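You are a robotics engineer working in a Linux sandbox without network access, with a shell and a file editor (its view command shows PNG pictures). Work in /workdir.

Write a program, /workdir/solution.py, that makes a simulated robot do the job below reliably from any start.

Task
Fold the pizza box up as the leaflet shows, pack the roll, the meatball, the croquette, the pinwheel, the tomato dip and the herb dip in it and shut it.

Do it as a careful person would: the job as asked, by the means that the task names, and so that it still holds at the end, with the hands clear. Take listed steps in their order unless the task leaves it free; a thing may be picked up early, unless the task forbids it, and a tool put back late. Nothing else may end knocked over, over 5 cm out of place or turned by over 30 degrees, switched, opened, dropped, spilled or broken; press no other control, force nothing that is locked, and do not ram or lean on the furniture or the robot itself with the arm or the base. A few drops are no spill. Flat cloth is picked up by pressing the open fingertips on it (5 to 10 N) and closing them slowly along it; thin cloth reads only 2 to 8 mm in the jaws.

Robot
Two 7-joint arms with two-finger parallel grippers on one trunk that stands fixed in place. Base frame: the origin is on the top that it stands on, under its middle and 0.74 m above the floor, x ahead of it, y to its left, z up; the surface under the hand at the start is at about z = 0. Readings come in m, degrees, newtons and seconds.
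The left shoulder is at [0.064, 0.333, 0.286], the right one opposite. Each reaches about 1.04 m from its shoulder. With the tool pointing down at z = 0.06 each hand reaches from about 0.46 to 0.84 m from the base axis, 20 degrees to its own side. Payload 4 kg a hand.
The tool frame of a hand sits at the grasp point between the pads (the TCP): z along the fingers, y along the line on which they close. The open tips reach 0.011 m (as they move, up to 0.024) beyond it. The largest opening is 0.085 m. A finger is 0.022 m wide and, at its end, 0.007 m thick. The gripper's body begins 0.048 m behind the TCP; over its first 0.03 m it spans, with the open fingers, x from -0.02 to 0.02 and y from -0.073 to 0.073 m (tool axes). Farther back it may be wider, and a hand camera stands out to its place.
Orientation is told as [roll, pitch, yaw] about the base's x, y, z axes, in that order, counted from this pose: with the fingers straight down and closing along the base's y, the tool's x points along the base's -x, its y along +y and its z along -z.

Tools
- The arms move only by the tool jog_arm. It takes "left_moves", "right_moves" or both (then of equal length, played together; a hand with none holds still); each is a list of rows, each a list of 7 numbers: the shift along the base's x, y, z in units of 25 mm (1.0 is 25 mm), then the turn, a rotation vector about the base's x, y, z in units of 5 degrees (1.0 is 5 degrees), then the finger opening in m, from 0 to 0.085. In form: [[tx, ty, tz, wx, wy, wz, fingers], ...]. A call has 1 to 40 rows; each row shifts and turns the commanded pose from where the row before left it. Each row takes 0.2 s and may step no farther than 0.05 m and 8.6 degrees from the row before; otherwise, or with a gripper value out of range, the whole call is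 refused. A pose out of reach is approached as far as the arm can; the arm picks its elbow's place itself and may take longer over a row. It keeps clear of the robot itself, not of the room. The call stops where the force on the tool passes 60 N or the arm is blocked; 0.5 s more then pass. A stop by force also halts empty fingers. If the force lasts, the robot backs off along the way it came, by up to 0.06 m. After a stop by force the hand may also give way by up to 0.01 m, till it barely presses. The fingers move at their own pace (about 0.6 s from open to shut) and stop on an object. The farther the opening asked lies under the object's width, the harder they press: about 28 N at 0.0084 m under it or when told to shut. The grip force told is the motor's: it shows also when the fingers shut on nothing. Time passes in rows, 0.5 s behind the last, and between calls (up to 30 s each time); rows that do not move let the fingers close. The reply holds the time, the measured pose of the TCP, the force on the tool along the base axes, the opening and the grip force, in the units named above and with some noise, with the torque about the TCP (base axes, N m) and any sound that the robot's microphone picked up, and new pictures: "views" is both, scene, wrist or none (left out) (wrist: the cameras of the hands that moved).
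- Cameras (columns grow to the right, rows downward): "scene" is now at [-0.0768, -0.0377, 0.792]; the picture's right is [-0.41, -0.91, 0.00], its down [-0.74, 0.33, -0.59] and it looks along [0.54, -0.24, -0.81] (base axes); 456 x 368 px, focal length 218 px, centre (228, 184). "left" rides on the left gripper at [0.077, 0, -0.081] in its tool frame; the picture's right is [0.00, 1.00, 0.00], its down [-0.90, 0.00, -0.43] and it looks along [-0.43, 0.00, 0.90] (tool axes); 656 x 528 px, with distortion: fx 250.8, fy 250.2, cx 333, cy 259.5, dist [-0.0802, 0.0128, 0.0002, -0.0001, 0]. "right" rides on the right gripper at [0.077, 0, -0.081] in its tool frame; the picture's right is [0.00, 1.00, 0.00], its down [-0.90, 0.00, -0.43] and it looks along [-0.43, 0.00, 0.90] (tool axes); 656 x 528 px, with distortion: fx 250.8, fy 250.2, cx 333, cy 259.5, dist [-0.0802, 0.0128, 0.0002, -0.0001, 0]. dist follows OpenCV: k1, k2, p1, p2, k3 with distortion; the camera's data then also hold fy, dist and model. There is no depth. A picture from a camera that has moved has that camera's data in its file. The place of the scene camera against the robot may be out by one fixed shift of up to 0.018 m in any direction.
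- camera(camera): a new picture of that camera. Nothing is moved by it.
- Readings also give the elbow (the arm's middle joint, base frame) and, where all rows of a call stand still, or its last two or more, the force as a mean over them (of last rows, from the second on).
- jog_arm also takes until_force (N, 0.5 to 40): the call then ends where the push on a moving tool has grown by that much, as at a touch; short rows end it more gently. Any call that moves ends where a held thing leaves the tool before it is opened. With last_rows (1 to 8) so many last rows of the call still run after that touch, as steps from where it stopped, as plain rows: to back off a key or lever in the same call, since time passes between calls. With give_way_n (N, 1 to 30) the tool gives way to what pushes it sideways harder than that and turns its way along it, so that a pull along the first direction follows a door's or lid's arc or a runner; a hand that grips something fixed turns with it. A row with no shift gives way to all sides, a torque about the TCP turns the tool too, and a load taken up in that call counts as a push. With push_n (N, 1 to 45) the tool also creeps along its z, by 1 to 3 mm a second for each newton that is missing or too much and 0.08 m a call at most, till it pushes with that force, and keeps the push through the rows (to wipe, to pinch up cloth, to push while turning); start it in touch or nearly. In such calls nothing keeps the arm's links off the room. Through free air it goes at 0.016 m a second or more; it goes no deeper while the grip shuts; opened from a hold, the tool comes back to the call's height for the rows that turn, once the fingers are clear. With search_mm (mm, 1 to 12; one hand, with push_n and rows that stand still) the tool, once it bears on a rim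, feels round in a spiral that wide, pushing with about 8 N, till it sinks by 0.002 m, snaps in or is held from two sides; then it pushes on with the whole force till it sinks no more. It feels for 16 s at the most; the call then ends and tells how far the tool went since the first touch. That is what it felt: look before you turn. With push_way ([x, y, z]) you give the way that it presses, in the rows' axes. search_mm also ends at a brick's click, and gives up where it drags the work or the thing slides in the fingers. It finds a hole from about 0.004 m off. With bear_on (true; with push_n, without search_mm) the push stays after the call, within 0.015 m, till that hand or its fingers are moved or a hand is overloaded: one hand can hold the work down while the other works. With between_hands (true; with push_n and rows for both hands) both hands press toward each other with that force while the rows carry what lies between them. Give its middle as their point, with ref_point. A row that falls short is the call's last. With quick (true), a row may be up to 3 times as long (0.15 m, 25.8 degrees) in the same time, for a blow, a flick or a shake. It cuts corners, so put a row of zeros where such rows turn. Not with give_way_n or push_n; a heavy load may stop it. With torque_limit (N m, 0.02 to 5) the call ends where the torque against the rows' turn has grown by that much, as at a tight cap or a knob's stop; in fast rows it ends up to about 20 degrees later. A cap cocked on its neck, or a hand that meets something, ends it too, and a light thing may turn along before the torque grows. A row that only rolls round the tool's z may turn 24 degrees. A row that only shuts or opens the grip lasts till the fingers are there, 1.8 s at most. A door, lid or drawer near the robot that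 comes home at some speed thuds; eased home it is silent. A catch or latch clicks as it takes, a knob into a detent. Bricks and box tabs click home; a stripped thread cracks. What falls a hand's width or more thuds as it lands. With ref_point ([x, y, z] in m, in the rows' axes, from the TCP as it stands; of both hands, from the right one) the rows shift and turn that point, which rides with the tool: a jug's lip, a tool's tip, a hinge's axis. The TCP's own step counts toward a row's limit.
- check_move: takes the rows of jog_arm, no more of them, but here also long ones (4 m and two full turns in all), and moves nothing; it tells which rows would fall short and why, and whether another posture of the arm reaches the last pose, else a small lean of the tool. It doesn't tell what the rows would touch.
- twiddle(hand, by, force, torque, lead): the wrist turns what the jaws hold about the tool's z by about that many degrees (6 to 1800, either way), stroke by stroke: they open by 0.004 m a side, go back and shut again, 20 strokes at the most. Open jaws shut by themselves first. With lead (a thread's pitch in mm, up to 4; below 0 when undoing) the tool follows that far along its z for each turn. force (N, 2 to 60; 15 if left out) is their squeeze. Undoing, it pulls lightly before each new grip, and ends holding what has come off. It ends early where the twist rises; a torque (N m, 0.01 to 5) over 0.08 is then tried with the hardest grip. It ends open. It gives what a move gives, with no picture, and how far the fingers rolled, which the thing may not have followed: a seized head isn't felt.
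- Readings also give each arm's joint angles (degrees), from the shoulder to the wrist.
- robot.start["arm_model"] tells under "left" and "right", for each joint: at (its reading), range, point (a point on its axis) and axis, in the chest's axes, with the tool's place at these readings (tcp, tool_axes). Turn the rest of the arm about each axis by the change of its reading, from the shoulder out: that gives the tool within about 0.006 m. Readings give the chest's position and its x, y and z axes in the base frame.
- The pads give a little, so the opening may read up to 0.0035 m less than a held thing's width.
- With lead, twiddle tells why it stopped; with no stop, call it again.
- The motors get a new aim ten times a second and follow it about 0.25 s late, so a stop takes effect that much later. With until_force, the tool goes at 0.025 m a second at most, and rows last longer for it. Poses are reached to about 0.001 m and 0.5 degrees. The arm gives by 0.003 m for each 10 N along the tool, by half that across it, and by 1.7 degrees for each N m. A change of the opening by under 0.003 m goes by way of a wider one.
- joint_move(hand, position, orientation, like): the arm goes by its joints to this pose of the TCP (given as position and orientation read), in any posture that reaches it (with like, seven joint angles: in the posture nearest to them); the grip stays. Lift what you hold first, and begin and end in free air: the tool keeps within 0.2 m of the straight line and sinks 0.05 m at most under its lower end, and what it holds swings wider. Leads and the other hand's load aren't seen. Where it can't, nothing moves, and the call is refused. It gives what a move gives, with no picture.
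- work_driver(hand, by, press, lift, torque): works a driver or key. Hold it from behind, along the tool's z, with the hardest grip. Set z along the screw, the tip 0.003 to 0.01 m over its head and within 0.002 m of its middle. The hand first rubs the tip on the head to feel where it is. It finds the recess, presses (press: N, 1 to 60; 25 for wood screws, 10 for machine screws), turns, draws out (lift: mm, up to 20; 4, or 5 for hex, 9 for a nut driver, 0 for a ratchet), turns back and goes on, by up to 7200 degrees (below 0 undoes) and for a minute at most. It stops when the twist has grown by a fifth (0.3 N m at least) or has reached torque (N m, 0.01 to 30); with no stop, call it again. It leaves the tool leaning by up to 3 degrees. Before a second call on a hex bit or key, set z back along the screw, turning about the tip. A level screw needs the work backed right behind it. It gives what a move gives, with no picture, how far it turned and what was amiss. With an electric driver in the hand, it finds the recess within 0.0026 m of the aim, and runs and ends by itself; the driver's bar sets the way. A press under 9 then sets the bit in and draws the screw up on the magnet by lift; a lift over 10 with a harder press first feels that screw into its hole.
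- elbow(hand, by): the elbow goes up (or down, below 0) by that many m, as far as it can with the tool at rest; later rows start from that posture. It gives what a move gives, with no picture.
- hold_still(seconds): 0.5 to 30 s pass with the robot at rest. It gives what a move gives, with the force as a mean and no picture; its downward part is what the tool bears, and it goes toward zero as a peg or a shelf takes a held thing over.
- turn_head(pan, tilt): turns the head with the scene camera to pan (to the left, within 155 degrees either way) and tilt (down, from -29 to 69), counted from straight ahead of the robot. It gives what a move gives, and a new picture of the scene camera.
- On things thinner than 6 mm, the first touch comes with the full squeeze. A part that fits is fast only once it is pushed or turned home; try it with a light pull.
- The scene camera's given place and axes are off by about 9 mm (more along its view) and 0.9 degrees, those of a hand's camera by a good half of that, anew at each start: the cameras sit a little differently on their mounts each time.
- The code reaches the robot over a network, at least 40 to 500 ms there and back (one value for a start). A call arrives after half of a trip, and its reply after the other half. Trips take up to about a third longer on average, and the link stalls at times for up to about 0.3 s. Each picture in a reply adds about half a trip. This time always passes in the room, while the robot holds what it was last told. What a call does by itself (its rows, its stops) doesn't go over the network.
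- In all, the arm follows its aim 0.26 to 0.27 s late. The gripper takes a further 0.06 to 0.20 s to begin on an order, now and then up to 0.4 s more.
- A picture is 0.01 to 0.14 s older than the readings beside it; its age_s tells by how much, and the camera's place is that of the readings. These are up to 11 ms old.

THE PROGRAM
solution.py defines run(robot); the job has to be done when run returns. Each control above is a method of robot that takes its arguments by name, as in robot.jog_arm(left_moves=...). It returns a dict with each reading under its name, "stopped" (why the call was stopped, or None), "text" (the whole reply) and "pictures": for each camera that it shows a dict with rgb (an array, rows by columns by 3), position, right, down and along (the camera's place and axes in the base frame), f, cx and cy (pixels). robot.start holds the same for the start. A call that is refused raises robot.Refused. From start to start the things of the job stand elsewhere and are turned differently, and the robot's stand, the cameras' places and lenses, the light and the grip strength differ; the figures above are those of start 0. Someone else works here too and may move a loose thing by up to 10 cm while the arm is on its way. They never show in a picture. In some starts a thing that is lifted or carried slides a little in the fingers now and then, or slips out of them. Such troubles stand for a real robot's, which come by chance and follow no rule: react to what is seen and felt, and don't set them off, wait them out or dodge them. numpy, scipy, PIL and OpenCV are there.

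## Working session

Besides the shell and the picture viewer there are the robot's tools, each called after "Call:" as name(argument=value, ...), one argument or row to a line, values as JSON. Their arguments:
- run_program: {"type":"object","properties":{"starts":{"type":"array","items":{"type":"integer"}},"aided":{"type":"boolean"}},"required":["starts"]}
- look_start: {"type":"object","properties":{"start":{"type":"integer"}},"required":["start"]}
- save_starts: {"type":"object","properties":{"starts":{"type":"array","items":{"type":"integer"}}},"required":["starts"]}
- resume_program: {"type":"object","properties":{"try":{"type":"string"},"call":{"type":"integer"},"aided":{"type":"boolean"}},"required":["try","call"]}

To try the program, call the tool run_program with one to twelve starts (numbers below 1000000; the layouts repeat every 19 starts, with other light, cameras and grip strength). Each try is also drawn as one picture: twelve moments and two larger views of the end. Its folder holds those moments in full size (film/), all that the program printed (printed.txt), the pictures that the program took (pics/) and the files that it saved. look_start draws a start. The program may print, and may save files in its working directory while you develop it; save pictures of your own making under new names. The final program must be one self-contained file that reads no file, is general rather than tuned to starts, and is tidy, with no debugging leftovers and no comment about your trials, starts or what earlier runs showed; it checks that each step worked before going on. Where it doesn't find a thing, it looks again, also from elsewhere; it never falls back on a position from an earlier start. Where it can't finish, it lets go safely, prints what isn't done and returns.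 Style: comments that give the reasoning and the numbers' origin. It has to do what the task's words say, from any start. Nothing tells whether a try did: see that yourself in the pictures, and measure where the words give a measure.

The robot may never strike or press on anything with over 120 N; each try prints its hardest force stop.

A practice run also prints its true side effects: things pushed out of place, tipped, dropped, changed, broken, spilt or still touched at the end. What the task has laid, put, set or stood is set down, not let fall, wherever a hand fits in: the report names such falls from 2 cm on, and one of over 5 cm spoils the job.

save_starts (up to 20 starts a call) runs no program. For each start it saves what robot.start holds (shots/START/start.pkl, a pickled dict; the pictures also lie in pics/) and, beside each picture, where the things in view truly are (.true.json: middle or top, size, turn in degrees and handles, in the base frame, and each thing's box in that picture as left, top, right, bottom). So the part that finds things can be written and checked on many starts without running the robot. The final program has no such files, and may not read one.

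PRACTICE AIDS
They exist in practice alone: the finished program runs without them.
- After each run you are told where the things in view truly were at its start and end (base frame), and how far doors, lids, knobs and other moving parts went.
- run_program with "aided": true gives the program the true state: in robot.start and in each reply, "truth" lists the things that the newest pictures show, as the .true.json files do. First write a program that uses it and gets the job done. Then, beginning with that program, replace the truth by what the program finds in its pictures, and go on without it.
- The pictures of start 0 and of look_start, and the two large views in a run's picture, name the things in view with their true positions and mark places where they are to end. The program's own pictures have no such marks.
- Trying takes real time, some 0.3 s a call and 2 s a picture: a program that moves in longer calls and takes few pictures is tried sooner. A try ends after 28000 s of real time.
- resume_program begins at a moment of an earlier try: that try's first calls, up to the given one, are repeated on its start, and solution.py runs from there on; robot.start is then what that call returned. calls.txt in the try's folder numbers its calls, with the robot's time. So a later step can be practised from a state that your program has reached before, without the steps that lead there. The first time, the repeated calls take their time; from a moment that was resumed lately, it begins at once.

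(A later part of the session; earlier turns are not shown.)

View /workdir/v1.png

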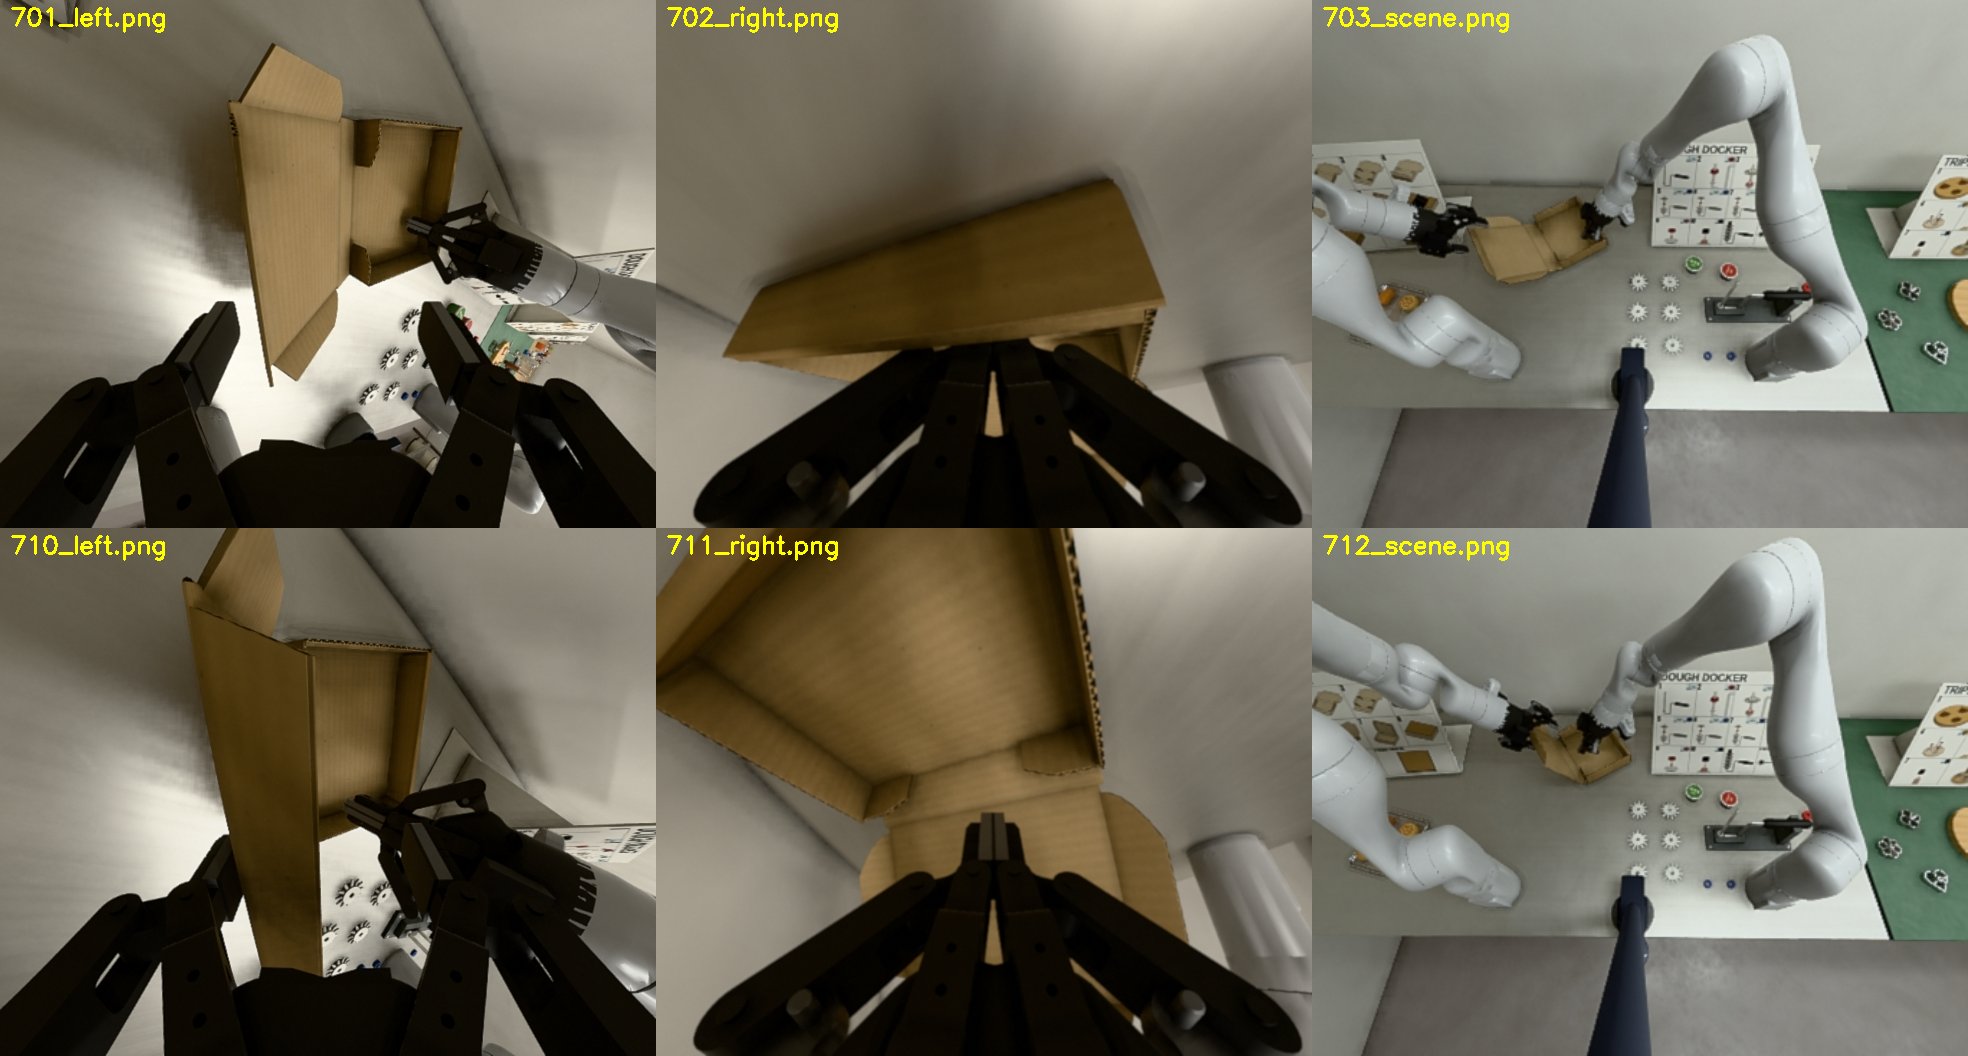

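```bash
cd /workdir && wc -l src/*.py && cat src/f_*.py && sed -n 1,136p src/i_worker.py
```

```text
   138 src/a_geometry.py
   250 src/b_arms.py
   121 src/c_box.py
   299 src/d_sight.py
   104 src/e_things.py
   110 src/f_room.py
   277 src/g_steps.py
   178 src/h_plan.py
   393 src/i_worker.py
   409 src/j_job.py
    11 src/k_run.py
  2290 total
# ---------------------------------------------------------------- the room

FINE, COARSE = (Grid((-360, -940), (760, 941), cell) for cell in (4, 10))
TALLEST = 290.0  # The leaflets, the tallest things on the table, stand 265 high.
CALM = .02  # Bare table and soft shadows change their brightness by less than this share from cell to cell.


def steepness(view):
    """How fast a view's brightness changes along x and along y of the table; infinite where it can't see."""
    rgb, clear = view.colours(view.pixels(FINE.points()))
    sharp, soft = (np.array(np.gradient(ndimage.gaussian_filter(np.log(rgb + 15), (blur, blur, 0)), axis=(0, 1)))
                   for blur in (.8, 4))
    # A shadow's soft edge stays as steep when it is blurred.
    slopes = np.minimum(norm(sharp), 1.3 * norm(sharp - soft)) / 3 ** .5
    return np.where(ndimage.binary_erosion(clear, iterations=3), slopes, np.inf).astype(np.float32)


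def wide_parts(mask):
    """The parts of a mask that are over 35 wide and larger than a hand."""
    labels = ndimage.label(ndimage.binary_opening(mask, disc(4)))[0]
    return (labels > 0) & (np.bincount(labels.ravel()) * FINE.cell ** 2 > 20000)[labels]


def look_up(field, index):
    return ndimage.map_coordinates(field, np.moveaxis(index, -1, 0).reshape(field.ndim, -1), order=1,
                                   mode="nearest").reshape(index.shape[:-1])


class Room:
    """Where the table is free and how much room the arms have."""

    def __init__(self):
        self.table = np.array([(0, -510), (300, 510)], float)
        self.free = None
        self.set_heights(np.zeros(COARSE.shape))

    def set_heights(self, heights):
        self.heights = heights
        # A wall may stand at either end of the table. Ahead and behind, the robot was given room to move.
        self.walls = np.array([(-200, min(self.table[0, 1], -510)), np.maximum(self.table[1] + (15, 0), (600, 510))])
        levels = np.arange(0, 900, COARSE.cell, dtype=np.float32)
        solid = levels < heights[..., None]
        self.field = np.full(solid.shape, 200, np.float32)
        for level, layer in zip(levels, np.moveaxis(solid, -1, 0)):
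            if layer.any():
                across = ndimage.distance_transform_edt(~layer, COARSE.cell).astype(np.float32)
                np.minimum(self.field, np.hypot(across[..., None], levels - level), self.field)
        # The robot keeps its hands some 10 farther from the columns under its shoulders than they need to be.
        columns = (BODY[:, 1] != 0) & (BODY[:, 2] > 50) & (BODY[:, 2] < 200)
        for *middle, radius in (BODY + np.outer(columns, (0, 0, 0, 10))).astype(np.float32):
            across = norm(COARSE.points(middle[2]) - np.array(middle))
            np.minimum(self.field, np.hypot(across[..., None], levels - middle[2]) - radius, self.field)

    @staticmethod
    def inside(rectangle, points):
        return np.minimum(points[..., :2] - rectangle[0], rectangle[1] - points[..., :2]).min(-1)

    def clearance(self, points):
        """How far points in the air are from walls, the robot's trunk and all that stands on the table."""
        index = np.concatenate([COARSE.index(points), points[..., 2:] / COARSE.cell], -1)
        return np.minimum(look_up(self.field, index), self.inside(self.walls, points))

    def space(self, points):
        """How far points on the table are from walls and from all that stands there, box and dips apart."""
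        return np.minimum(look_up(self.free, FINE.index(points)), self.inside(self.walls, points))

    def survey(self, views, box, things):
        """Map the table. What lies in its plane shows at the same place in all views, and what stands up doesn't."""
        slopes = np.array([steepness(view) for view in views])
        calm_in = norm(np.moveaxis(slopes, 1, -1)) < 1.5 * CALM
        slopes.sort(0)
        slopes = np.take_along_axis(slopes, np.isfinite(slopes).sum(0)[None] // 2, 0)[0]
        calm = np.hypot(*slopes) < CALM

        def around(points, radius):
            return np.any([norm(FINE.points(point[2]) - point) < radius for point in points], 0)

        # The blank and the dips will be moved, and the robot's feet are known. Edges spread by about 14 in the map.
        known = (ndimage.binary_dilation(FINE.paint(box.outlines()), disc(4)) | around(BODY[BODY[:, 2] == 0, :3], 80)
                 | around([things[name].origin for name in things if not KINDS[name].foot], 50))

        # The table's edges are the nearest straight lines that run right across the map.
        for axis in (0, 1):
            span = (-500, 500) if axis == 0 else self.table[:, 0]
            counted = ~known & (np.abs(FINE.points()[..., 1 - axis] - np.mean(span)) < np.ptp(span) / 2)
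            line = (counted & (slopes[axis] > .6 * CALM) & (slopes[1 - axis] < .5 * slopes[axis])).sum(1 - axis)
            gap = (counted & (slopes[axis] < .6 * CALM)).sum(1 - axis)
            edges = FINE.axes[axis][(line > 3 * gap) & (line * FINE.cell > .45 * np.ptp(span))]
            self.table[:, axis] = (edges[edges < box.origin[axis]].max(initial=FINE.axes[axis][0]),
                                   edges[edges > box.origin[axis]].min(initial=FINE.axes[axis][-1]))
        empty = wide_parts(calm | known | (self.inside(self.table, FINE.points()) < 10))
        self.free = (ndimage.distance_transform_edt(empty) - ndimage.distance_transform_edt(~empty) + 1) * FINE.cell

        # Nothing is taller than the lowest line of sight that passes over it and meets bare table.
        free = look_up(self.free, FINE.index(COARSE.points()))
        taken, levels = free < 3, np.arange(15, TALLEST, 10)
        # A tall thing would be smeared widely over the map, so narrow patches are low.
        heights = taken * np.clip(-8 * ndimage.minimum_filter(free, 11), 15, TALLEST)
        columns = COARSE.points()[taken][:, None] + levels[:, None] * Z
        for view, bare in zip(views, calm_in):
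            bare = wide_parts(bare & empty & (self.inside(self.table, FINE.points()) > 0)).astype(np.float32)
            passes = look_up(bare, FINE.index(view.shadow(columns))) > .9
            heights[taken] = np.minimum(heights[taken], np.where(passes, levels, TALLEST).min(1))
        for name in things:
            if KINDS[name].foot:
                # The tray is 11 high and reaches up to 55 from what lies on it.
                heights[taken & (norm(COARSE.points() - things[name].origin) < 75)] = 15
        self.set_heights(ndimage.maximum_filter(heights, footprint=disc(1)))


# ---------------------------------------------------------------- looking, moving about and handling things

HIGH = 350.0
# Places (x, y toward the arm's own side, the camera's side) from which the hands look over the table.
PARKED = (340, 400, -90)
INNER_LOOKOUTS = [PARKED, (450, 250, 10), (380, -60, -90), (250, -20, 180), (450, 60, 60)]
OUTER_LOOKOUTS = [(330, 650, -90), (170, 640, 90)]


def lookout(hand, x, y, camera):
    return Pose(vec(x, y * SIDE[hand], HIGH), down(camera * SIDE[hand]), 0.0)


class Worker:
    """The robot with what it knows of the table, and the moves that all steps are made of."""

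    def __init__(self, robot):
        self.robot, self.room = robot, Room()
        self.arms = Arms(robot, self.room)
        self.mounts, self.things, self.slots, self.packed = {}, {}, dict(SLOTS), []
        self.box = BLANK
        self.fixed = {}  # The folds that are locked.
        self.hover = HIGH
        self.holder = None  # The hand that has to stay where it is.

    def view(self, camera):
        return View(self.robot.camera(camera=camera)["pictures"][camera], self.mounts[camera],
                    np.vstack([BODY] + [self.arms.balls(hand) for hand in HANDS]))

    def tour(self, hand, places):
        """Views from those of the places that the room allows; the hand ends parked."""
        views = []
        for pose in [lookout(hand, *place) for place in places]:
            if self.arms.ease(hand, [pose])[0] > 0:
                self.approach(hand, pose)
                views.append(self.view(hand))
        self.approach(hand, lookout(hand, *PARKED))
        return views

    def survey(self):
        """Find the blank, correct the cameras by it, find the things and map the table."""
        arms, raising = self.arms, {}
        for hand in HANDS:
            # Farther than 540 from its shoulder an arm can't get its hand that high.
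            outward = (arms.told[hand].tip - SHOULDER[hand]) * vec(1, 1, 0)
            inward = -unit(outward) * max(0, norm(outward) - 540)
            raising[hand] = [shifted(raised(arms.told[hand], HIGH), inward)._replace(w=0)]
        arms.trace_both(raising, pace=12)
        for _ in range(3):
            self.mounts = {camera: Mount(camera) for camera in HANDS + ("scene",)}
            for hand in HANDS:
                self.tour(hand, [])
            arms.reply = self.robot.turn_head(pan=0, tilt=62)
            tours = [self.tour(hand, INNER_LOOKOUTS) for hand in HANDS] + [[self.view("scene")]]
            views = sum(tours, [])
            for tour in tours[:2]:
                sight_fingertips(tour)
            for view in views:
                view.mask_robot()
            box, met = fit_box(search_box(BLANK, [tour[0] for tour in tours]), views, 8, RIGID, calibrate=True)
            if met > .8:
                break
        else:
            raise Failed("the flat blank was not found")
        self.box = Box(box.origin, box.yaw)
        self.room.survey(views, self.box, {})
        for hand in HANDS:
            if self.box.origin[1] * SIDE[hand] > 0:
                views += self.tour(hand, OUTER_LOOKOUTS)
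        around = self.box.origin, 450
        self.things = self.find(views, dict.fromkeys(KINDS, around))
        if "croquette" in self.things:
            # Drawings on the leaflet are as brown as most of the food, but none is as orange as the croquette.
            tray = self.things["croquette"].origin, 115
            self.things = self.find(views, {name: tray if KINDS[name].foot else around for name in KINDS})
        for name in KINDS.keys() - self.things.keys():
            self.seek(name, self.box.origin)
        self.room.survey(views, self.box, self.things)

    def find(self, views, near):
        """The places beside the box of those things in `near` that the views show."""
        card = self.box.points()
        return find_things(views, near, lambda point: norm(card - point).min() > 15
                           and self.room.inside(self.room.table, point) > 0)

    def seek(self, name, point):
        """Look for a thing from all sides."""
        for hand in HANDS:
            self.tour(hand, [])
        views = sum((self.tour(hand, OUTER_LOOKOUTS + INNER_LOOKOUTS) for hand in HANDS), [self.view("scene")])
        near = {other: (frame.origin, 5) for other, frame in self.things.items() if other not in self.packed}
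        found = self.find(views, {**near, name: (point, 150)})
        if name not in found:
            raise Failed("the %s was not found" % name)
        self.things[name] = found[name]

    def spot(self, name, hand):
        """Correct a thing's place by this hand's camera; returns whether it was seen."""
        found = pinpoint(self.view(hand), name, self.things[name].origin,
                         [frame.origin for other, frame in self.things.items() if other != name])
        self.things[name] = found or self.things[name]
        return bool(found)

    def look(self, expected=None, doubt=4.0, anywhere=False):
        """Fit the box to new pictures; `expected` has the folds that should have changed. Returns all folds."""
        before = self.box
        self.box = recognise(before, expected or {}, self.fixed, [self.view(camera) for camera in self.mounts], doubt)
        self.things.update({name: self.box.child(*self.slots[name]) for name in self.packed})
        moved = norm(self.box.origin - before.origin) + 2 * abs(wrap(self.box.yaw - before.yaw))
        if moved > 15 + 3 * doubt and not anywhere:
            raise Failed("the box is not where it was")
        return self.box.folds

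    def placed(self, poses):
        return [self.box.pose(*pose) for pose in poses]

    def thing_balls(self, *but, packed=False):
        return np.array([(*frame.origin[:2], 8, KINDS[name].length / 2 + 4) for name, frame in self.things.items()
                         if name not in but and (packed or name not in self.packed)]).reshape(-1, 4)

    def rise(self, hand):
        arms = self.arms
        pose = arms.told[hand]._replace(tip=arms.measured(hand).tip)
        if self.holder == hand:
            # The push is taken off along the way it came, so that the card isn't dragged.
            self.holder = None
            arms.trace(hand, [pose], pace=4, rest=0)
        pose = arms.told[hand]
        height = next((z for z in (self.hover, (self.hover + HOVER) / 2)
                       if arms.ease(hand, [raised(pose, z)], arms.balls(OTHER[hand]))[0] > 0), HOVER)
        try:
            if pose.tip[2] < height - 1:
                arms.move(hand, raised(pose, height))
        except Blocked:
            if arms.told[hand].tip[2] < WALL + 10:
                raise
```

```bash
cd /workdir && sed -n 1,36p src/j_job.py; sed -n 336,420p src/j_job.py; cat src/k_run.py
```

```text
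# ---------------------------------------------------------------- the job

class Job(Worker):
    def __init__(self, robot):
        super().__init__(robot)
        self.folding, self.closing = folding_steps(), closing_steps()
        self.done = []
        self.tries = 0

    def take_up(self, step):
        """Choose a hand, a route and the other hand's poses for a step."""
        arms, options = self.arms, []
        for _, choice in choices(arms, step, self.box, self.thing_balls()):
            if choice.margin <= 0:
                continue
            other, helps = OTHER[choice.hand], []
            start = postures(choice.hand, self.box.pose(*choice.route.legs[0][0]))[0]
            merit = min(choice.margin, AMPLE) - np.abs(start - arms.joints(choice.hand)).max() / 90
            for phase, margins in enumerate(choice.helps):
                poses = stack(self.placed([poses[0] for poses in step.helps[phase]]))
                # A hand that holds the box already had best stay, and the more upright it is the better it presses.
                stays = self.bears_at(other, poses) & (margins > 6)
                merits = (np.minimum(margins, min(choice.margin, AMPLE)) + 15 * stays - 20 * (1 + poses.R[:, 2, 2])
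                          - np.abs(postures(other, poses)[0] - arms.joints(other)).max(1) / 180 - 99 * (margins <= 0))
                merit += merits.max() - min(choice.margin, AMPLE)
                helps.append(step.helps[phase][np.argmax(merits)])
            options.append((merit, choice.hand, choice.route, helps))
        if not options:
            raise Failed("the arms cannot do this where the box stands")
        return max(options, key=lambda option: option[0])[1:]

    def bears_at(self, hand, poses):
        here = self.arms.measured(hand)
        return ((self.holder == hand) & (norm(poses.tip - here.tip) < 12)
                & (np.abs(poses.R - self.arms.told[hand].R).max((-1, -2)) < .1))


    def let_go(self):
        """Put back what is in the hand, let go of the card and draw the hands back."""
        arms = self.arms
        if arms.load and arms.measured(arms.load[0]).w > KINDS[arms.load[1]].width - 12:
            source = arms.load[2]
            self.carry(source)
            self.set_down(source)
        arms.load = None
        for hand in sorted(HANDS, key=lambda hand: hand == self.holder):
            if arms.measured(hand).w > arms.told[hand].w + 1.5:
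                arms.grip(hand, min(arms.measured(hand).w + 20, OPEN))
            self.rise(hand)

    def recover(self):
        """After a mishap, let go and see how things stand."""
        arms, load = self.arms, self.arms.load
        if load:
            self.things[load[1]] = Frame(arms.told[load[0]].tip[:2])
        self.let_go()
        self.look(doubt=15, anywhere=True)
        if not load:
            return
        hand, name, _ = load
        arms.grip(hand, OPEN)
        if not self.spot(name, hand):
            self.seek(name, self.things[name].origin)
        spot = self.box.local(self.things[name].origin)[:2]
        if self.fixed and all(np.abs(spot) < (85, 62)) and not any(self.usable_grips(name).values()):
            # It has fallen into a corner of the box, and takes the slot that is nearest.
            owner = min(KINDS.keys() - self.packed, key=lambda other: norm(spot - self.slots[other][0]))
            self.slots[owner] = self.slots[name]
            self.packed.append(name)

    def remaining(self):
        # A dip can be set aside first, to where the hand that is to pack it can take it. The food stays on its tray.
        packing = [packing_step(name, *self.slots[name], dict.fromkeys(HANDS, grips(name)[:1])) if name in DIPS else
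                   packing_step(name, *self.slots[name], self.usable_grips(name, box=BLANK), self.things[name].origin)
                   for name in KINDS if name not in self.packed]
        return [rest for rest in ([step for step in group if step.name not in self.done]
                                  for group in self.folding + [packing + self.closing]) if rest]

    def undone(self):
        folding, closing = ([step.name for step in steps if step.name not in self.done]
                            for steps in (sum(self.folding, []), self.closing))
        return folding + ["pack the " + name for name in KINDS if name not in self.packed] + closing

    def work(self):
        """Plan and do what remains; after a mishap let go, look and plan anew."""
        self.survey()
        for mishaps in itertools.count():
            try:
                if mishaps:
                    self.recover()
                stations = plan_stations(self.arms, self.remaining(), self.box, self.thing_balls(*DIPS))
                self.clear_way(stations)
                for _, way, steps in stations:
                    self.move_box(way[-1])
                    for step in steps:
                        self.do(step)
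                return
            except Failed as failure:
                self.tries += 1
                if self.tries > 3 or mishaps > 12:
                    raise
                print("Trying again:", failure)

    def do(self, step):
        self.hover = step.hover
        getattr(self, step.action)(step)
        self.done.append(step.name)
        self.tries = 0


def run(robot):
    job = Job(robot)
    try:
        job.work()
    except (Failed, robot.Refused) as failure:
        print("Giving up:", failure)
        print("Not done:", "; ".join(job.undone()))
    try:
        job.let_go()
    except (Failed, robot.Refused) as failure:
        print("The hands could not be drawn back:", failure)
```

```bash
cd /workdir && cat src/e_things.py; grep -n "class View" -A75 src/d_sight.py; grep -n "^def hold" -A12 src/g_steps.py; grep -n "SLOTS" -B2 -A4 src/g_steps.py src/c_box.py | head -30; grep -n "^def down" -A10 src/a_geometry.py; grep -n "^class Frame" -A32 src/a_geometry.py
```

```text
# ---------------------------------------------------------------- seeing the things to pack

# width: across the grip; length: the other way; foot: height of what it stands on at first;
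# level: height of its outline over the table; colour: hue, vividness and lightness, as measured.
Kind = namedtuple("Kind", "width length foot level paint colour")
KINDS = {
    "tomato dip": Kind(49, 49, 0, 30, "red", (7, 40, 182)),
    "herb dip": Kind(49, 49, 0, 30, "green", (105, 21, 152)),
    "roll": Kind(42, 42, 4, 17, "baked", (40, 48, 145)),
    "meatball": Kind(35, 35, 4, 18, "baked", (25, 57, 68)),
    "croquette": Kind(27, 46, 4, 18, "baked", (35.5, 73, 147)),
    "pinwheel": Kind(43, 43, 4, 21, "baked", (33.5, 43, 151)),
}
DIPS = ["tomato dip", "herb dip"]
# The range of hues and the least vividness that count as each paint; card reaches a vividness of about 28.
PAINTS = {"red": (-20, 15, 8), "green": (75, 170, 3), "baked": (14, 55, 30)}


def vividness(rgb):
    return 100 * np.ptp(rgb, axis=-1) / (rgb.max(-1) + rgb.min(-1) + 12)


def blobs(views, grid, paint, level):
    """Patches of a paint, about as large as a dip, that the views agree on. Gives frames, colours and plainness."""
    low, high, least = PAINTS[paint]
    votes, seen, colour = np.zeros(grid.shape), np.zeros(grid.shape), np.zeros(grid.shape + (3,))
    for view in views:
        rgb, clear = view.colours(view.pixels(grid.points(level)))
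        # A view counts by how steeply it looks down.
        weight = clear * (view.place[2] / norm(grid.points() - view.place)) ** 4
        vote = weight * np.clip((vividness(rgb) - least) / 6, 0, 1) * (low < hue(rgb)) * (hue(rgb) < high)
        votes, seen, colour = votes + vote, seen + weight, colour + rgb * vote[..., None]
    share = (votes / (seen + .02)) ** 2
    response = ndimage.gaussian_filter(share, 10 / grid.cell) - ndimage.gaussian_filter(share, 20 / grid.cell)
    found = []
    for cell in zip(*np.nonzero((response > .08) & (response == ndimage.maximum_filter(response, 40 / grid.cell)))):
        offsets = grid.points() - grid.points()[cell]
        weight = share * (norm(offsets) < 30)
        middle = np.average(offsets.reshape(-1, 3), 0, weight.ravel())
        spread = np.cov(offsets.reshape(-1, 3).T, aweights=weight.ravel())
        rgb = colour[norm(offsets) < 12].sum(0) / votes[norm(offsets) < 12].sum()
        found.append((Frame(grid.points()[cell] + middle, azimuth(np.linalg.eigh(spread)[1][:, -1])),
                      vec(hue(rgb), vividness(rgb), rgb.max()), response[cell]))
    return found


def find_things(views, near, allowed):
    """Where things lie: for each name of `near` that is found, a frame at its foot with x along its length.

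    `near` gives a point and how far from it the thing is likely to be; `allowed` tells if it can lie at a point.
    """
    places = {}
    for paint in sorted({KINDS[name].paint for name in near}):
        names = [name for name in near if KINDS[name].paint == paint]
        points, reaches = map(np.array, zip(*(near[name] for name in names)))
        # Someone may have moved a thing by 100.
        grid = Grid(points.min(0) - reaches.max() - 140, points.max(0) + reaches.max() + 140, 1.5 + reaches.max() / 400)
        found = [blob for blob in blobs(views, grid, paint, KINDS[names[0]].level) if allowed(blob[0].origin)]
        unlike, costs = np.zeros((2, len(names), len(found)))
        for (row, name), (column, (frame, colour, plain)) in itertools.product(enumerate(names), enumerate(found)):
            usual, beyond = vec(*KINDS[name].colour), norm((frame.origin - points[row])[:2]) - reaches[row]
            if paint == "baked":
                unlike[row, column] = norm(np.r_[(colour - usual)[:2] / (3, 10), np.log(colour[2] / usual[2]) / .4])
            costs[row, column] = np.clip(beyond / 12, 0, 4) - 12 * plain
        for row, column in zip(*linear_sum_assignment(unlike + costs)):
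            if unlike[row, column] < 4:
                frame = found[column][0]
                places[names[row]] = Frame((*frame.origin[:2], KINDS[names[row]].foot), frame.yaw)
    return places


def pinpoint(view, name, point, others):
    """A thing's exact place in a close view, by its outline; its mirror image and glare pull its colour aside.

    It is sought within 130 of the point and away from the points `others`. Returns a frame at its foot, or None.
    """
    kind, grid = KINDS[name], Grid(point - 160, point + 160, 1)
    rgb, clear = view.colours(view.pixels(grid.points(kind.level)))
    slopes = np.array(np.gradient(ndimage.gaussian_filter(np.log(rgb + 15), (1, 1, 0)), axis=(0, 1)))
    low, high, least = PAINTS[kind.paint]
    painted = ndimage.gaussian_filter(1.0 * (low - 10 < hue(rgb)) * (hue(rgb) < high) * (vividness(rgb) > least / 2), 8)
    likely = np.minimum(painted, .6) - .6 - norm(grid.points(point[2]) - point) / 1500
    likely[norm(grid.points(point[2]) - point) > 130] = -1
    for other in others:
        likely[norm(grid.points(other[2]) - other) < 25] = -1
    edges = {}
    for bearing in range(0, 180, 10):
        across = norm(slopes[0] * cosd(bearing) + slopes[1] * sind(bearing))
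        edges[bearing] = clear * np.tanh(across / .04) * (across / (np.hypot(*norm(slopes)) + 1e-6)) ** 8
    # True outlines score 0.75 and more, chance ones up to about 0.55.
    best, angles = (.6, None), np.arange(0, 360, 10)
    for yaw in range(0, 180, 6) if kind.length > kind.width else [0]:
        # A circle, or for the croquette a rectangle with round corners. A dip's label is 2.7 inside its rim.
        ring, power = np.c_[cosd(angles), sind(angles)], 2 if kind.length == kind.width else 4
        ring /= np.sum(ring ** power, 1, keepdims=True) ** (1 / power)
        half = vec(kind.length, kind.width) / 2 - 2.7 * (kind.paint != "baked")
        bearings = np.round((azimuth((ring ** (power - 1) / half).T) + yaw) / 10).astype(int) % 18 * 10
        cells = np.round(ring * half @ turn(Z, yaw)[:2, :2].T).astype(int)
        score = likely + np.mean([np.roll(edges[b], -cell, (0, 1)) for b, cell in zip(bearings, cells)], 0)
        if score.max() > best[0]:
            best = score.max(), Frame(grid.points(kind.foot).reshape(-1, 3)[np.argmax(score)], yaw)
    return best[1]


55:class View:
56-    """A picture with its camera."""
57-
58-    def __init__(self, picture, mount, robot_balls):
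59-        self.mount, self.robot_balls = mount, robot_balls
60-        self.given_place = np.array(picture["position"]) * 1000
61-        self.given_axes = np.array([picture[axis] for axis in ("right", "down", "along")], float).T
62-        self.focal = vec(picture["f"], picture.get("fy") or picture["f"])
63-        self.centre = vec(picture["cx"], picture["cy"])
64-        self.dist = np.zeros(5) if picture.get("dist") is None else np.array(picture["dist"], float)
65-        self.rgb = cv2.GaussianBlur(np.ascontiguousarray(picture["rgb"], np.uint8), (0, 0), .7)
66-
67-        # Table, walls and floor are grey, so the palest pixels tell the colour cast.
68-        coarse = self.rgb[::4, ::4].astype(float)
69-        lit = coarse[(coarse.min(-1) > 45) & (coarse.max(-1) < 250)]
70-        gains = lit[:, 1:2] / lit
71-        if mount.gain is None:
72-            # The first picture is taken from high up and shows little card. Casts run from blue to orange, not green.
73-            mount.gain = np.median(gains[np.abs(np.log(gains.prod(1))) < .25], 0)
74-        pale = gains[np.ptp(np.log(gains / mount.gain), axis=1) < .25]
75-        self.gain = (np.median(pale, 0) if len(pale) > 200 else mount.gain).astype(np.float32)
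76-        self.mask_robot()
77-
78-    def mask_robot(self):
79-        """Note for every fourth pixel whether the robot itself is out of the way."""
80-        shape = self.rgb[::4, ::4].shape[:2]
81-        pixels = np.indices(shape)[::-1].reshape(2, -1).T * 4.0
82-        flat = cv2.undistortPoints(((pixels - self.centre) / self.focal)[:, None], np.eye(3), self.dist)[:, 0]
83-        self.rays = unit(np.c_[flat, np.ones(len(flat))])
84-        rays = self.rays @ self.axes.T
85-        clear = np.ones(len(rays), bool)
86-        for offset, radius in zip(self.robot_balls[:, :3] - self.place, self.robot_balls[:, 3]):
87-            if norm(offset) > radius + 25:
88-                clear &= rays @ offset < np.sqrt(offset @ offset - radius ** 2)
89-        self.clear = clear.reshape(shape).astype(np.float32)
90-
91-    @property
92-    def place(self):
93-        return self.given_place + self.given_axes @ self.mount.error[:3]
94-
95-    @property
96-    def axes(self):
97-        return self.given_axes @ turn(self.mount.error[3:])
98-
99-    def pixels(self, points):
100-        local = (points - self.place) @ self.axes
101-        x, y = np.moveaxis(np.clip(local[..., :2] / np.maximum(local[..., 2:], 1e-3), -4, 4), -1, 0)
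102-        k1, k2, p1, p2, k3 = self.dist
103-        r2 = x * x + y * y
104-        scale = np.where(r2 < 6, 1 + r2 * (k1 + r2 * (k2 + r2 * k3)), 1)
105-        return np.stack([x * scale + 2 * p1 * x * y + p2 * (r2 + 2 * x * x),
106-                         y * scale + 2 * p2 * x * y + p1 * (r2 + 2 * y * y)], -1) * self.focal + self.centre
107-
108-    def colours(self, pixels):
109-        """Colours without the cast at an array (rows, columns, 2) of pixels, and which of them are in clear view."""
110-        pixels = pixels.astype(np.float32)
111-        rgb = cv2.remap(self.rgb, pixels, None, cv2.INTER_LINEAR) * self.gain
112-        return rgb, cv2.remap(self.clear, pixels / 4, None, cv2.INTER_LINEAR) > .99
113-
114-    def misfit(self, box):
115-        """For every fourth pixel in clear view, how far it fails to show card just where the model has it."""
116-        clear = self.clear.ravel() > 0
117-        rays, seen = self.rays[clear] @ self.axes.T, cardness(self.rgb[::4, ::4] * self.gain).ravel()[clear]
118-        return np.where(np.isfinite(box.first_hit(self.place, rays)), 1 - seen, seen * ~box.mirrored(self.place, rays))
119-
120-    def shadow(self, points):
121-        """Where the lines of sight through these points meet the table."""
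122-        rays = points - self.place
123-        return self.place + rays * self.place[2] / np.maximum(-rays[..., 2:], 1)
124-
125-
126-def sight_fingertips(views):
127-    """Correct a hand camera's mount by where its pictures show the shut fingertips.
128-
129-    Things far away cannot tell a shift of the camera from a turn, but together with this near mark they can.
130-    """
70:def hold(u, v, z, lean, toward, camera=0, w=0.0):
71-    """Fingertips that stand on the card with their lower edge."""
72-    return Pose(vec(u, v, z + 11 * sind(lean)), down(toward + camera, lean, toward), w)
73-
74-
75:def holds(spots, *states):
76-    """Ways to hold the card down at these spots that keep clear of its raised panels in all these states."""
77-    card = np.vstack([BLANK.folded(folds).balls(8) for folds in states])
78-    poses = [hold(u, v, CARD, *way) for u, v in spots
79-             for way in itertools.product((12, 25, 36), range(0, 360, 30), (0, 180))]
80-    return [[pose] for pose, gap in zip(poses, gaps(hand_balls(stack(poses)), card)) if gap > 4]
81-
82-
83-def prising(name, length, angle, places, beyond=()):
84-    """Routes that get under a panel's edge and push it up to that angle; `beyond` adds points (out, z)."""
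85-    rising = [((length - 4) * cosd(a) + 1.5 * sind(a), max(2, length * sind(a) - 10.5))
86-              for a in np.linspace(18, angle, angle // 9)]
87-    return [Route([pusher(BLANK.crease(name, along), camera, *point) for point in [(length + 7, 3), *rising, *beyond]],
src/g_steps.py-12-FRONT_LOCKED = {**dict.fromkeys(SIDES + EARS[::2], 89.0), "front wall": 89.3, "wall top": 85.0, "inner wall": 94.0}
src/g_steps.py-13-# Where each thing goes in the box, and the direction across its grip. The inside measures 166 by 116.
src/g_steps.py:14:SLOTS = {"tomato dip": ((0, 30), 90), "herb dip": ((0, -26), 90), "roll": ((-58, -26), 0),
src/g_steps.py-15-         "meatball": ((-58, 33), 0), "croquette": ((58, 33), 0), "pinwheel": ((58, -26), 0)}
src/g_steps.py-16-
src/g_steps.py-17-
src/g_steps.py-18-def thinned(poses):
78:def down(camera, lean=0.0, toward=0.0):
79-    """Fingers down, the camera on the side `camera`, the wrist leaning to the side `toward`."""
80-    return turn(vec(-sind(toward), cosd(toward), 0), lean) @ turn(Z, camera) @ np.diag([1.0, -1.0, -1.0])
81-
82-
83-def tip_reach(w):
84-    """Fingertips beyond the TCP: 11 open, 24 shut, on the arc of a 57.5 mm link."""
85-    return np.sqrt(57.5 ** 2 - (w / 2 - 5.5) ** 2) - 33.0
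86-
87-
88-def tcp_of(pose):
118:class Frame:
119-    """A frame turned about the vertical."""
120-
121-    def __init__(self, origin=(0, 0), yaw=0.0):
122-        self.origin = vec(*origin, 0)[:3]
123-        self.yaw = wrap(yaw)
124-        self.R = turn(Z, yaw)
125-
126-    def point(self, local):
127-        return np.asarray(local, float) @ self.R.T + self.origin
128-
129-    def local(self, point):
130-        return (np.asarray(point, float) - self.origin) @ self.R
131-
132-    def pose(self, tip, R, w=0.0):
133-        return Pose(self.point(tip), self.R @ R, w)
134-
135-    def child(self, origin, yaw=0.0):
136-        return Frame(self.point(vec(*origin, 0)[:3]), self.yaw + yaw)
137-
138-
```

```bash
cd /workdir && grep -h "held thing left" runs/0[5-8]*/log.txt | grep -E "carry|approach|set_down|lower|rise" | cut -c1-110 | sort | uniq | head -40; grep -l "tilt[0-9]" runs/*/log.txt
```

```text
!#105 324s rise l[-5.4 23.7  7.8] w60.0 F[ 0.3 -0.4  0.1]  stopped in row 7 (left hand): the held thing left t
!#107 294s rise l[19.5 29.2  6.6] w74.8 F[ 0.4 -0.7  0.2]  stopped in row 6 (left hand): the held thing left t
!#107 323s rise l[14.3 15.3  2.9] w59.9 F[-0.5 -0.5  0.8]  stopped in row 5 (left hand): the held thing left t
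!#109 291s rise r[-8.6 12.6  2.7] w60.2 F[-0.6  0.3  0.5]  stopped in row 6 (right hand): the held thing left 
!#110 290s rise r[ 0.9 -0.5  3. ] w60.1 F[-0.2 -0.5  1.1]  stopped in row 6 (right hand): the held thing left 
!#112 298s rise r[ 1.6 32.2  5.4] w60.1 F[-0.2 -0.1  1.3]  stopped in row 3 (right hand): the held thing left 
!#123 313s rise l[ 5.  28.5  4.5] w60.4 F[-1.  -0.1  0.5]  stopped in row 5 (left hand): the held thing left t
!#125 350s rise l[-1.8 31.5  6.2] w60.0 F[-0.4 -0.1  1.6]  stopped in row 3 (left hand): the held thing left t
!#126 313s rise r[-6.6 11.   3.3] w60.0 F[-0.6  0.   0.5]  stopped in row 6 (right hand): the held thing left 
!#144 336s rise r[-6.9 13.   7. ] w60.4 F[ 0.3 -0.7  2.3]  stopped in row 3 (right hand): the held thing left 
!#39 172s approach l[380.5 173.  115.3] JM[-61  12  -1 134   4  51   6] stopped (left hand): the held thing le
!#604 1146s carry r[-187.2   46.3   34.7] w0.0 F[-0.5 -0.6 -0.4]  stopped in row 10 (right hand): the held thi
!#63 233s rise r[45.9 21.7  5.6] w61.7 F[-0.4  0.3  0.1]  stopped in row 4 (right hand): the held thing left t
!#656 1265s carry l[-287.8 -141.2   52.5] w0.0 F[-0.2 -0.9  0.6]  stopped in row 14 (left hand): the held thin
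!#66 248s rise l[ 2.7 45.1  2.9] w60.5 F[ 0.2 -1.8  4.5]  stopped in row 4 (left hand): the held thing left th
!#679 1354s carry l[ -38.  -119.3   74.2] w0.0 F[-0.1 -0.4 -0.3]  stopped in row 34 (left hand): the held thin
!#68 256s rise l[-11.1  10.4   3. ] w60.2 F[-1.5 -0.4  5.4]  stopped in row 5 (left hand): the held thing left
!#69 233s rise l[ 3.5 10.3  6.9] w63.1 F[ 0.3 -0.1 -0.3]  stopped in row 6 (left hand): the held thing left th
!#69 240s rise l[-7.7 12.4  9.4] w74.5 F[ 0.4 -0.2  0.2]  stopped in row 5 (left hand): the held thing left th
!#69 247s rise l[ 9.5 51.3  8.7] w59.0 F[ 0.3 -0.   1.1]  stopped in row 3 (left hand): the held thing left th
!#690 1557s carry l[-186.9  549.9  273. ] w0.0 F[-0.8 -0.7  0.2]  heard: thud stopped in row 26 (left hand): t
!#690 1566s carry l[ 68.8 211.  186.3] w0.0 F[0.  0.3 0. ]  heard: thud stopped in row 40 (left hand): the hel
!#71 245s rise l[ 14.  -13.6   5.6] w75.6 F[0.4 0.9 0.1]  stopped in row 5 (left hand): the held thing left th
!#71 253s rise l[25.  43.9  2.5] w60.4 F[-0.3  0.8  3.2]  stopped in row 4 (left hand): the held thing left th
!#72 249s rise l[-0.3 14.7 11.1] w59.4 F[-0.3 -0.4  1.2]  stopped in row 3 (left hand): the held thing left th
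!#738 1459s lower r[ 55.3 -28.1  37.5] w0.0 F[-0.6  0.3  0.1]  stopped in row 8 (right hand): the held thing l
!#74 256s rise l[15.9 23.   6.5] w60.4 F[-0.1 -0.4 -0.1]  stopped in row 8 (left hand): the held thing left th
!#742 1360s carry r[-135.3  487.9   57. ] w0.0 F[ 0.7  0.1 -0.3]  stopped in row 8 (right hand): the held thin
!#75 239s rise r[-17.1   9.4   9.2] w68.9 F[-0.7  1.1 -0.1]  stopped in row 4 (right hand): the held thing lef
!#75 268s rise l[ 23.2 -13.4   3.4] w61.6 F[-0.7 -1.2  0.4]  stopped in row 4 (left hand): the held thing left
!#77 256s rise r[62.7 17.3 12.1] w74.7 F[-0.8 -0.5  1.8]  stopped in row 4 (right hand): the held thing left t
!#777 1648s carry l[ 11.4 404.   40.5] w0.0 F[ 0.8 -0.3  0.6]  stopped in row 7 (left hand): the held thing le
!#79 259s rise l[-3.4 39.9 10.4] w60.1 F[ 0.7 -0.2 -0.4]  stopped in row 3 (left hand): the held thing left th
!#813 1575s approach l[  9.3 -46.2  75.5] JM[60 62 -2 41  2 77 22] stopped (left hand): the held thing left th
!#83 261s rise l[-1.5 31.2 10. ] w58.9 F[-0.6 -0.6  0.5]  stopped in row 3 (left hand): the held thing left th
!#83 271s rise l[ 1.7 29.8  6.2] w60.1 F[-0.5 -0.4  0.8]  stopped in row 3 (left hand): the held thing left th
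!#86 293s rise l[-10.8   9.7   7.9] w59.9 F[-0.3  0.5  0.5]  stopped in row 6 (left hand): the held thing left
!#87 263s rise l[-3.2 22.8  6.6] w60.1 F[-0.5 -0.6  2.7]  stopped in row 6 (left hand): the held thing left th
!#88 275s rise l[ 3.3 33.   9.5] w60.1 F[-0.3 -0.5  0.1]  stopped in row 4 (left hand): the held thing left th
!#89 271s rise l[12.5 26.9  3.9] w60.4 F[0.3 0.1 0.1]  stopped in row 6 (left hand): the held thing left the t
runs/004_start11/log.txt
runs/005_start11/log.txt
runs/006_start11/log.txt
runs/007_start11/log.txt
runs/008_start11/log.txt
runs/009_start11/log.txt
runs/010_start11/log.txt
runs/011_start11/log.txt
runs/012_start11/log.txt
runs/029_start17/log.txt
runs/035_start17/log.txt
runs/042_start17/log.txt
runs/043_start17/log.txt
runs/047_start17/log.txt
runs/048_start17/log.txt
runs/088_start310/log.txt
```

```bash
cd /workdir && for d in runs/088_* runs/078_* runs/07[3-7]_*; do [ -f $d/log.txt ] || continue; a=$(grep -B1 "== raise the back wall" $d/log.txt | head -1 | grep -o "BW=.*"); b=$(grep "fold_flap" $d/log.txt | sed 's/  */ /g' | sed -n '2,3p' | cut -d' ' -f4- | tr '\n' '|'); h=$(grep -B12 "fold_flap" $d/log.txt | grep " press " | tail -1 | sed 's/  */ /g' | cut -d' ' -f4-7); [ -n "$b" ] && echo "$(basename $d) $a | $h | $b"; done | cut -c1-230; grep -n "^def hook" -A8 src/g_steps.py; sed -n 168,176p src/g_steps.py; grep -n "def send" -A48 src/b_arms.py
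```

```text
088_start305 BW=31(31) L=-0 F=46(47) |  | H24 r[ -0.7 19.9 170. ] w85.4 F[-0. 0.8 1.2] |H25 r[ 0.5 155.6 134.9] w6.4 F[-3.2 -0.1 -0.1] |
088_start308 BW=30 L=1 F=44(46) | r[-34.9 -26.1 7.7] w0.0 | l[ -0.1 18.7 170. ] w85.2 F[-0.3 1.2 -0.2] H28 |l[ 1.1 34.6 147.5] w50.6 F[-1.2 1.1 5.2] H2 stopped in row 18 (right hand): the force on the tool passed its limit at 60 N
088_start309 BW=31(31) L=-0 F=48(46) |  | H26 r[ 0.8 18.9 169.7] w85.3 F[0.6 0.7 0. ] |H26 r[ 0.2 155.8 134.8] w6.4 F[ 0.1 -1.7 -2.9] |
088_start310 BW=31(31) L=-0(0) F=46(46) |  | l[ -0.2 18.5 170.1] w85.3 F[0.3 0.7 0.3] H27 |l[ -0.3 154.8 135.6] w6.5 F[-3. -1.5 -1.1] H25 |
088_start312 BW=31(30) L=-1 F=47(47) |  | H18 r[ 0.1 20.6 170.3] w85.0 F[ 0.3 0.6 -0.2] |H16 r[ 0. 155.6 137. ] w6.2 F[-1. -3.1 -4.6] |
088_start313 BW=31(31) L=-0 F=46(47) |  | H22 r[ 0.2 18.6 169.3] w85.0 F[0.7 1.4 0.5] |H24 r[ 1.3 156. 134.1] w6.5 F[-2.5 -2.5 -3.7] |
088_start314 BW=31(28) L=1 F=46(46) |  | l[ 0.2 18.3 169.9] w85.3 F[-0.3 -0.4 0.4] H20 |l[ -0.8 154.5 135.3] w6.4 F[-0. -2.5 -5. ] H17 |
088_start315 BW=32(31) L=-1 F=47(46) |  | H27 r[ 0.8 19.9 170.8] w85.1 F[ 0. 1. -0.3] |H28 r[ 1.3 155.5 135.5] w6.5 F[ 0.9 -0.6 -1.9] |
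078_start103 BW=31(32) L=1 F=47(47) |  | l[ 0.9 19.3 170.5] w85.3 F[-1.4 1. 0.4] H30 |l[ 0.6 156.9 134.6] w6.2 F[ 1.2 -2.1 -4.4] H30 |
078_start108 BW=31(31) L=-0 F=46(47) |  | H27 r[ -0.6 18.9 169.4] w85.3 F[-0.2 1.1 -0.3] |H27 r[ -0.6 155.2 135.9] w6.5 F[ 0.9 -0.7 -0.9] |
078_start112 BW=31(31) L=0 F=46(46) |  | H30 r[ 0.7 20.3 169.7] w85.1 F[0.7 1.1 0.5] |H29 r[ 0.5 156.5 135.9] w5.9 F[ 0.2 -1.9 -3.3] |
078_start201 BW=32 L=-2 F=50(46) |  | H28 r[ 0.5 18.8 170. ] w85.2 F[-0.3 0.8 0.1] |H30 r[ 1. 154.4 134.5] w6.5 F[-0.5 -2.8 -3.3] |
078_start213 BW=30(31) L=1 F=45(46) | r[ 35.9 -26.8 7.6] | l[ -0.4 19.7 170.2] w85.5 F[-0.3 1.3 0.4] H28 |l[ -0.2 155.6 135.6] w6.1 F[ 0.7 -1.1 -2.4] H27 |
078_start223 BW=29 L=2 F=44(46) |  | l[ -0.2 18.9 169.3] w85.3 F[0.2 0.2 1. ] H28 |l[ -1.3 155.4 135.4] w6.3 F[ 0.8 -0.9 -3.3] H28 |
078_start254 BW=30(31) L=1 F=44(46) |  | l[ -0.9 19.3 170. ] w85.1 F[0.2 1.8 0.8] H25 |l[ -0.6 154.5 136.5] w6.3 F[ 1.3 -1.2 -1.9] H24 |
078_start275 BW=32(31) L=-1(0) F=46(46) |  | H26 r[ 0.6 19.4 169.8] w85.2 F[-0.1 0.7 0.4] |H27 r[ 0.2 156.2 135.3] w6.4 F[-0.9 -1.5 -3.7] |
62:def hook(frame, camera, out, z, lean, w):
63-    """Open fingers across the crease, with the end of the outer pad at `out` and `z`.
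64-
65-    An open finger curls up when its back is loaded, so only its pad may push.
66-    """
67-    return frame.pose(vec(out, 0, z) - turn(Y, lean) @ X * w / 2, down(camera, lean), w)
68-
69-
70-def hold(u, v, z, lean, toward, camera=0, w=0.0):
def lid_steps():
    frame = BLANK.crease("back wall")
    # The holding hand leans out over the front wall, away from where the lid swings.
    helps = [[[hold(u, -27, CARD, *way)] for u in (-35, 0, 35)
              for way in itertools.product((30, 37), (245, 270, 295), (0, 180))]]

    def grip(camera, slope, pull, bearing, w=0, back=0, out=19):
        """A grip on the flap, whose crease is 183 from the back wall's. The pull keeps the lid's crease straight."""
        return frame.pose(vec((183 + pull) * cosd(slope) + out * cosd(bearing) + back, 0,
131:    def send(self, paths, **options):
132-        """One call with a pose for each row. Returns why it stopped, if it did."""
133-        for hand, path in paths.items():
134-            options[hand + "_moves"] = [
135-                np.r_[(tcp_of(pose) - tcp_of(last)) / 25, turn_between(last.R, pose.R) / 5,
136-                      np.clip(pose.w, 0, OPEN) / 1000].tolist() for last, pose in zip([self.told[hand]] + path, path)]
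137-        self.reply = self.robot.jog_arm(**options)
138-        self.told.update({hand: path[-1] for hand, path in paths.items()})
139-        self.clicks += sum(heard.count("click") for heard in re.findall("heard:.*", self.reply["text"]))
140-        short = "out of reach" in self.reply["text"]
141-        # Rows count from the commanded pose, which a stop sets back to where the hands are.
142-        for hand in HANDS if self.reply["stopped"] else paths if short else ():
143-            self.told[hand] = with_opening(self.measured(hand), self.told[hand].w)
144-            if hand + " hand out of reach" in self.reply["text"]:
145-                self.unreached[hand].append(self.told[hand])
146-        return self.reply["stopped"] or ("a pose was out of reach" if short else None)
147-
148-    def play(self, paths):
149-        """Go through equally long paths of one pose a row."""
150-        while any(paths.values()):
151-            aims = dict(self.told)
152-            stopped = self.send({hand: path[:40] for hand, path in paths.items()})
153-            if not stopped:
154-                paths = {hand: path[40:] for hand, path in paths.items()}
155-            elif "left the tool" in stopped and not self.load:
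156-                # Card that both fingers touch counts as held, so leaving it ends the call. Go on from there,
157-                # and let a hand that was pressing take up its push again.
158-                done = int(re.search(r"row (\d+)", stopped + " row 40").group(1))
159-                rest = {hand: paths[hand][min(done, len(paths[hand]) - 1):] if hand in paths else [aims[hand]]
160-                        for hand in HANDS}
161-                count = max(map(len, rest.values()))
162-                paths = {hand: [blend(self.told[hand], path[0], t)._replace(w=path[0].w) for t in (.25, .5, .75)]
163-                         + path + path[-1:] * (count - len(path) + 1) for hand, path in rest.items()}
164-            else:
165-                raise (Blocked if "out of reach" in stopped else Failed)("a move was stopped: %s" % stopped)
166-
167-    def move(self, hand, *poses, pace=25.0, rest=0):
168-        """Straight lines that start and end gently, at up to `pace` mm a row."""
169-        path, last = [], self.told[hand]
170-        for pose in poses:
171-            length, angle = norm(pose.tip - last.tip), norm(turn_between(last.R, pose.R))
172-            count = int(max(1.5 * length / pace, angle / 5, np.sqrt(length / 1.5), np.sqrt(angle))) + 1
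173-            path += [blend(last, pose, t * t * (3 - 2 * t)) for t in np.arange(1, count + 1) / count]
174-            last = pose
175-        self.play({hand: path + path[-1:] * rest})
176-
177-    def trace(self, hand, poses, pace=5.0, rest=2):
178-        """Through the poses at an even pace, for work in contact. Rows at rest give a mean force."""
179-        self.trace_both({hand: poses}, pace, rest)
```

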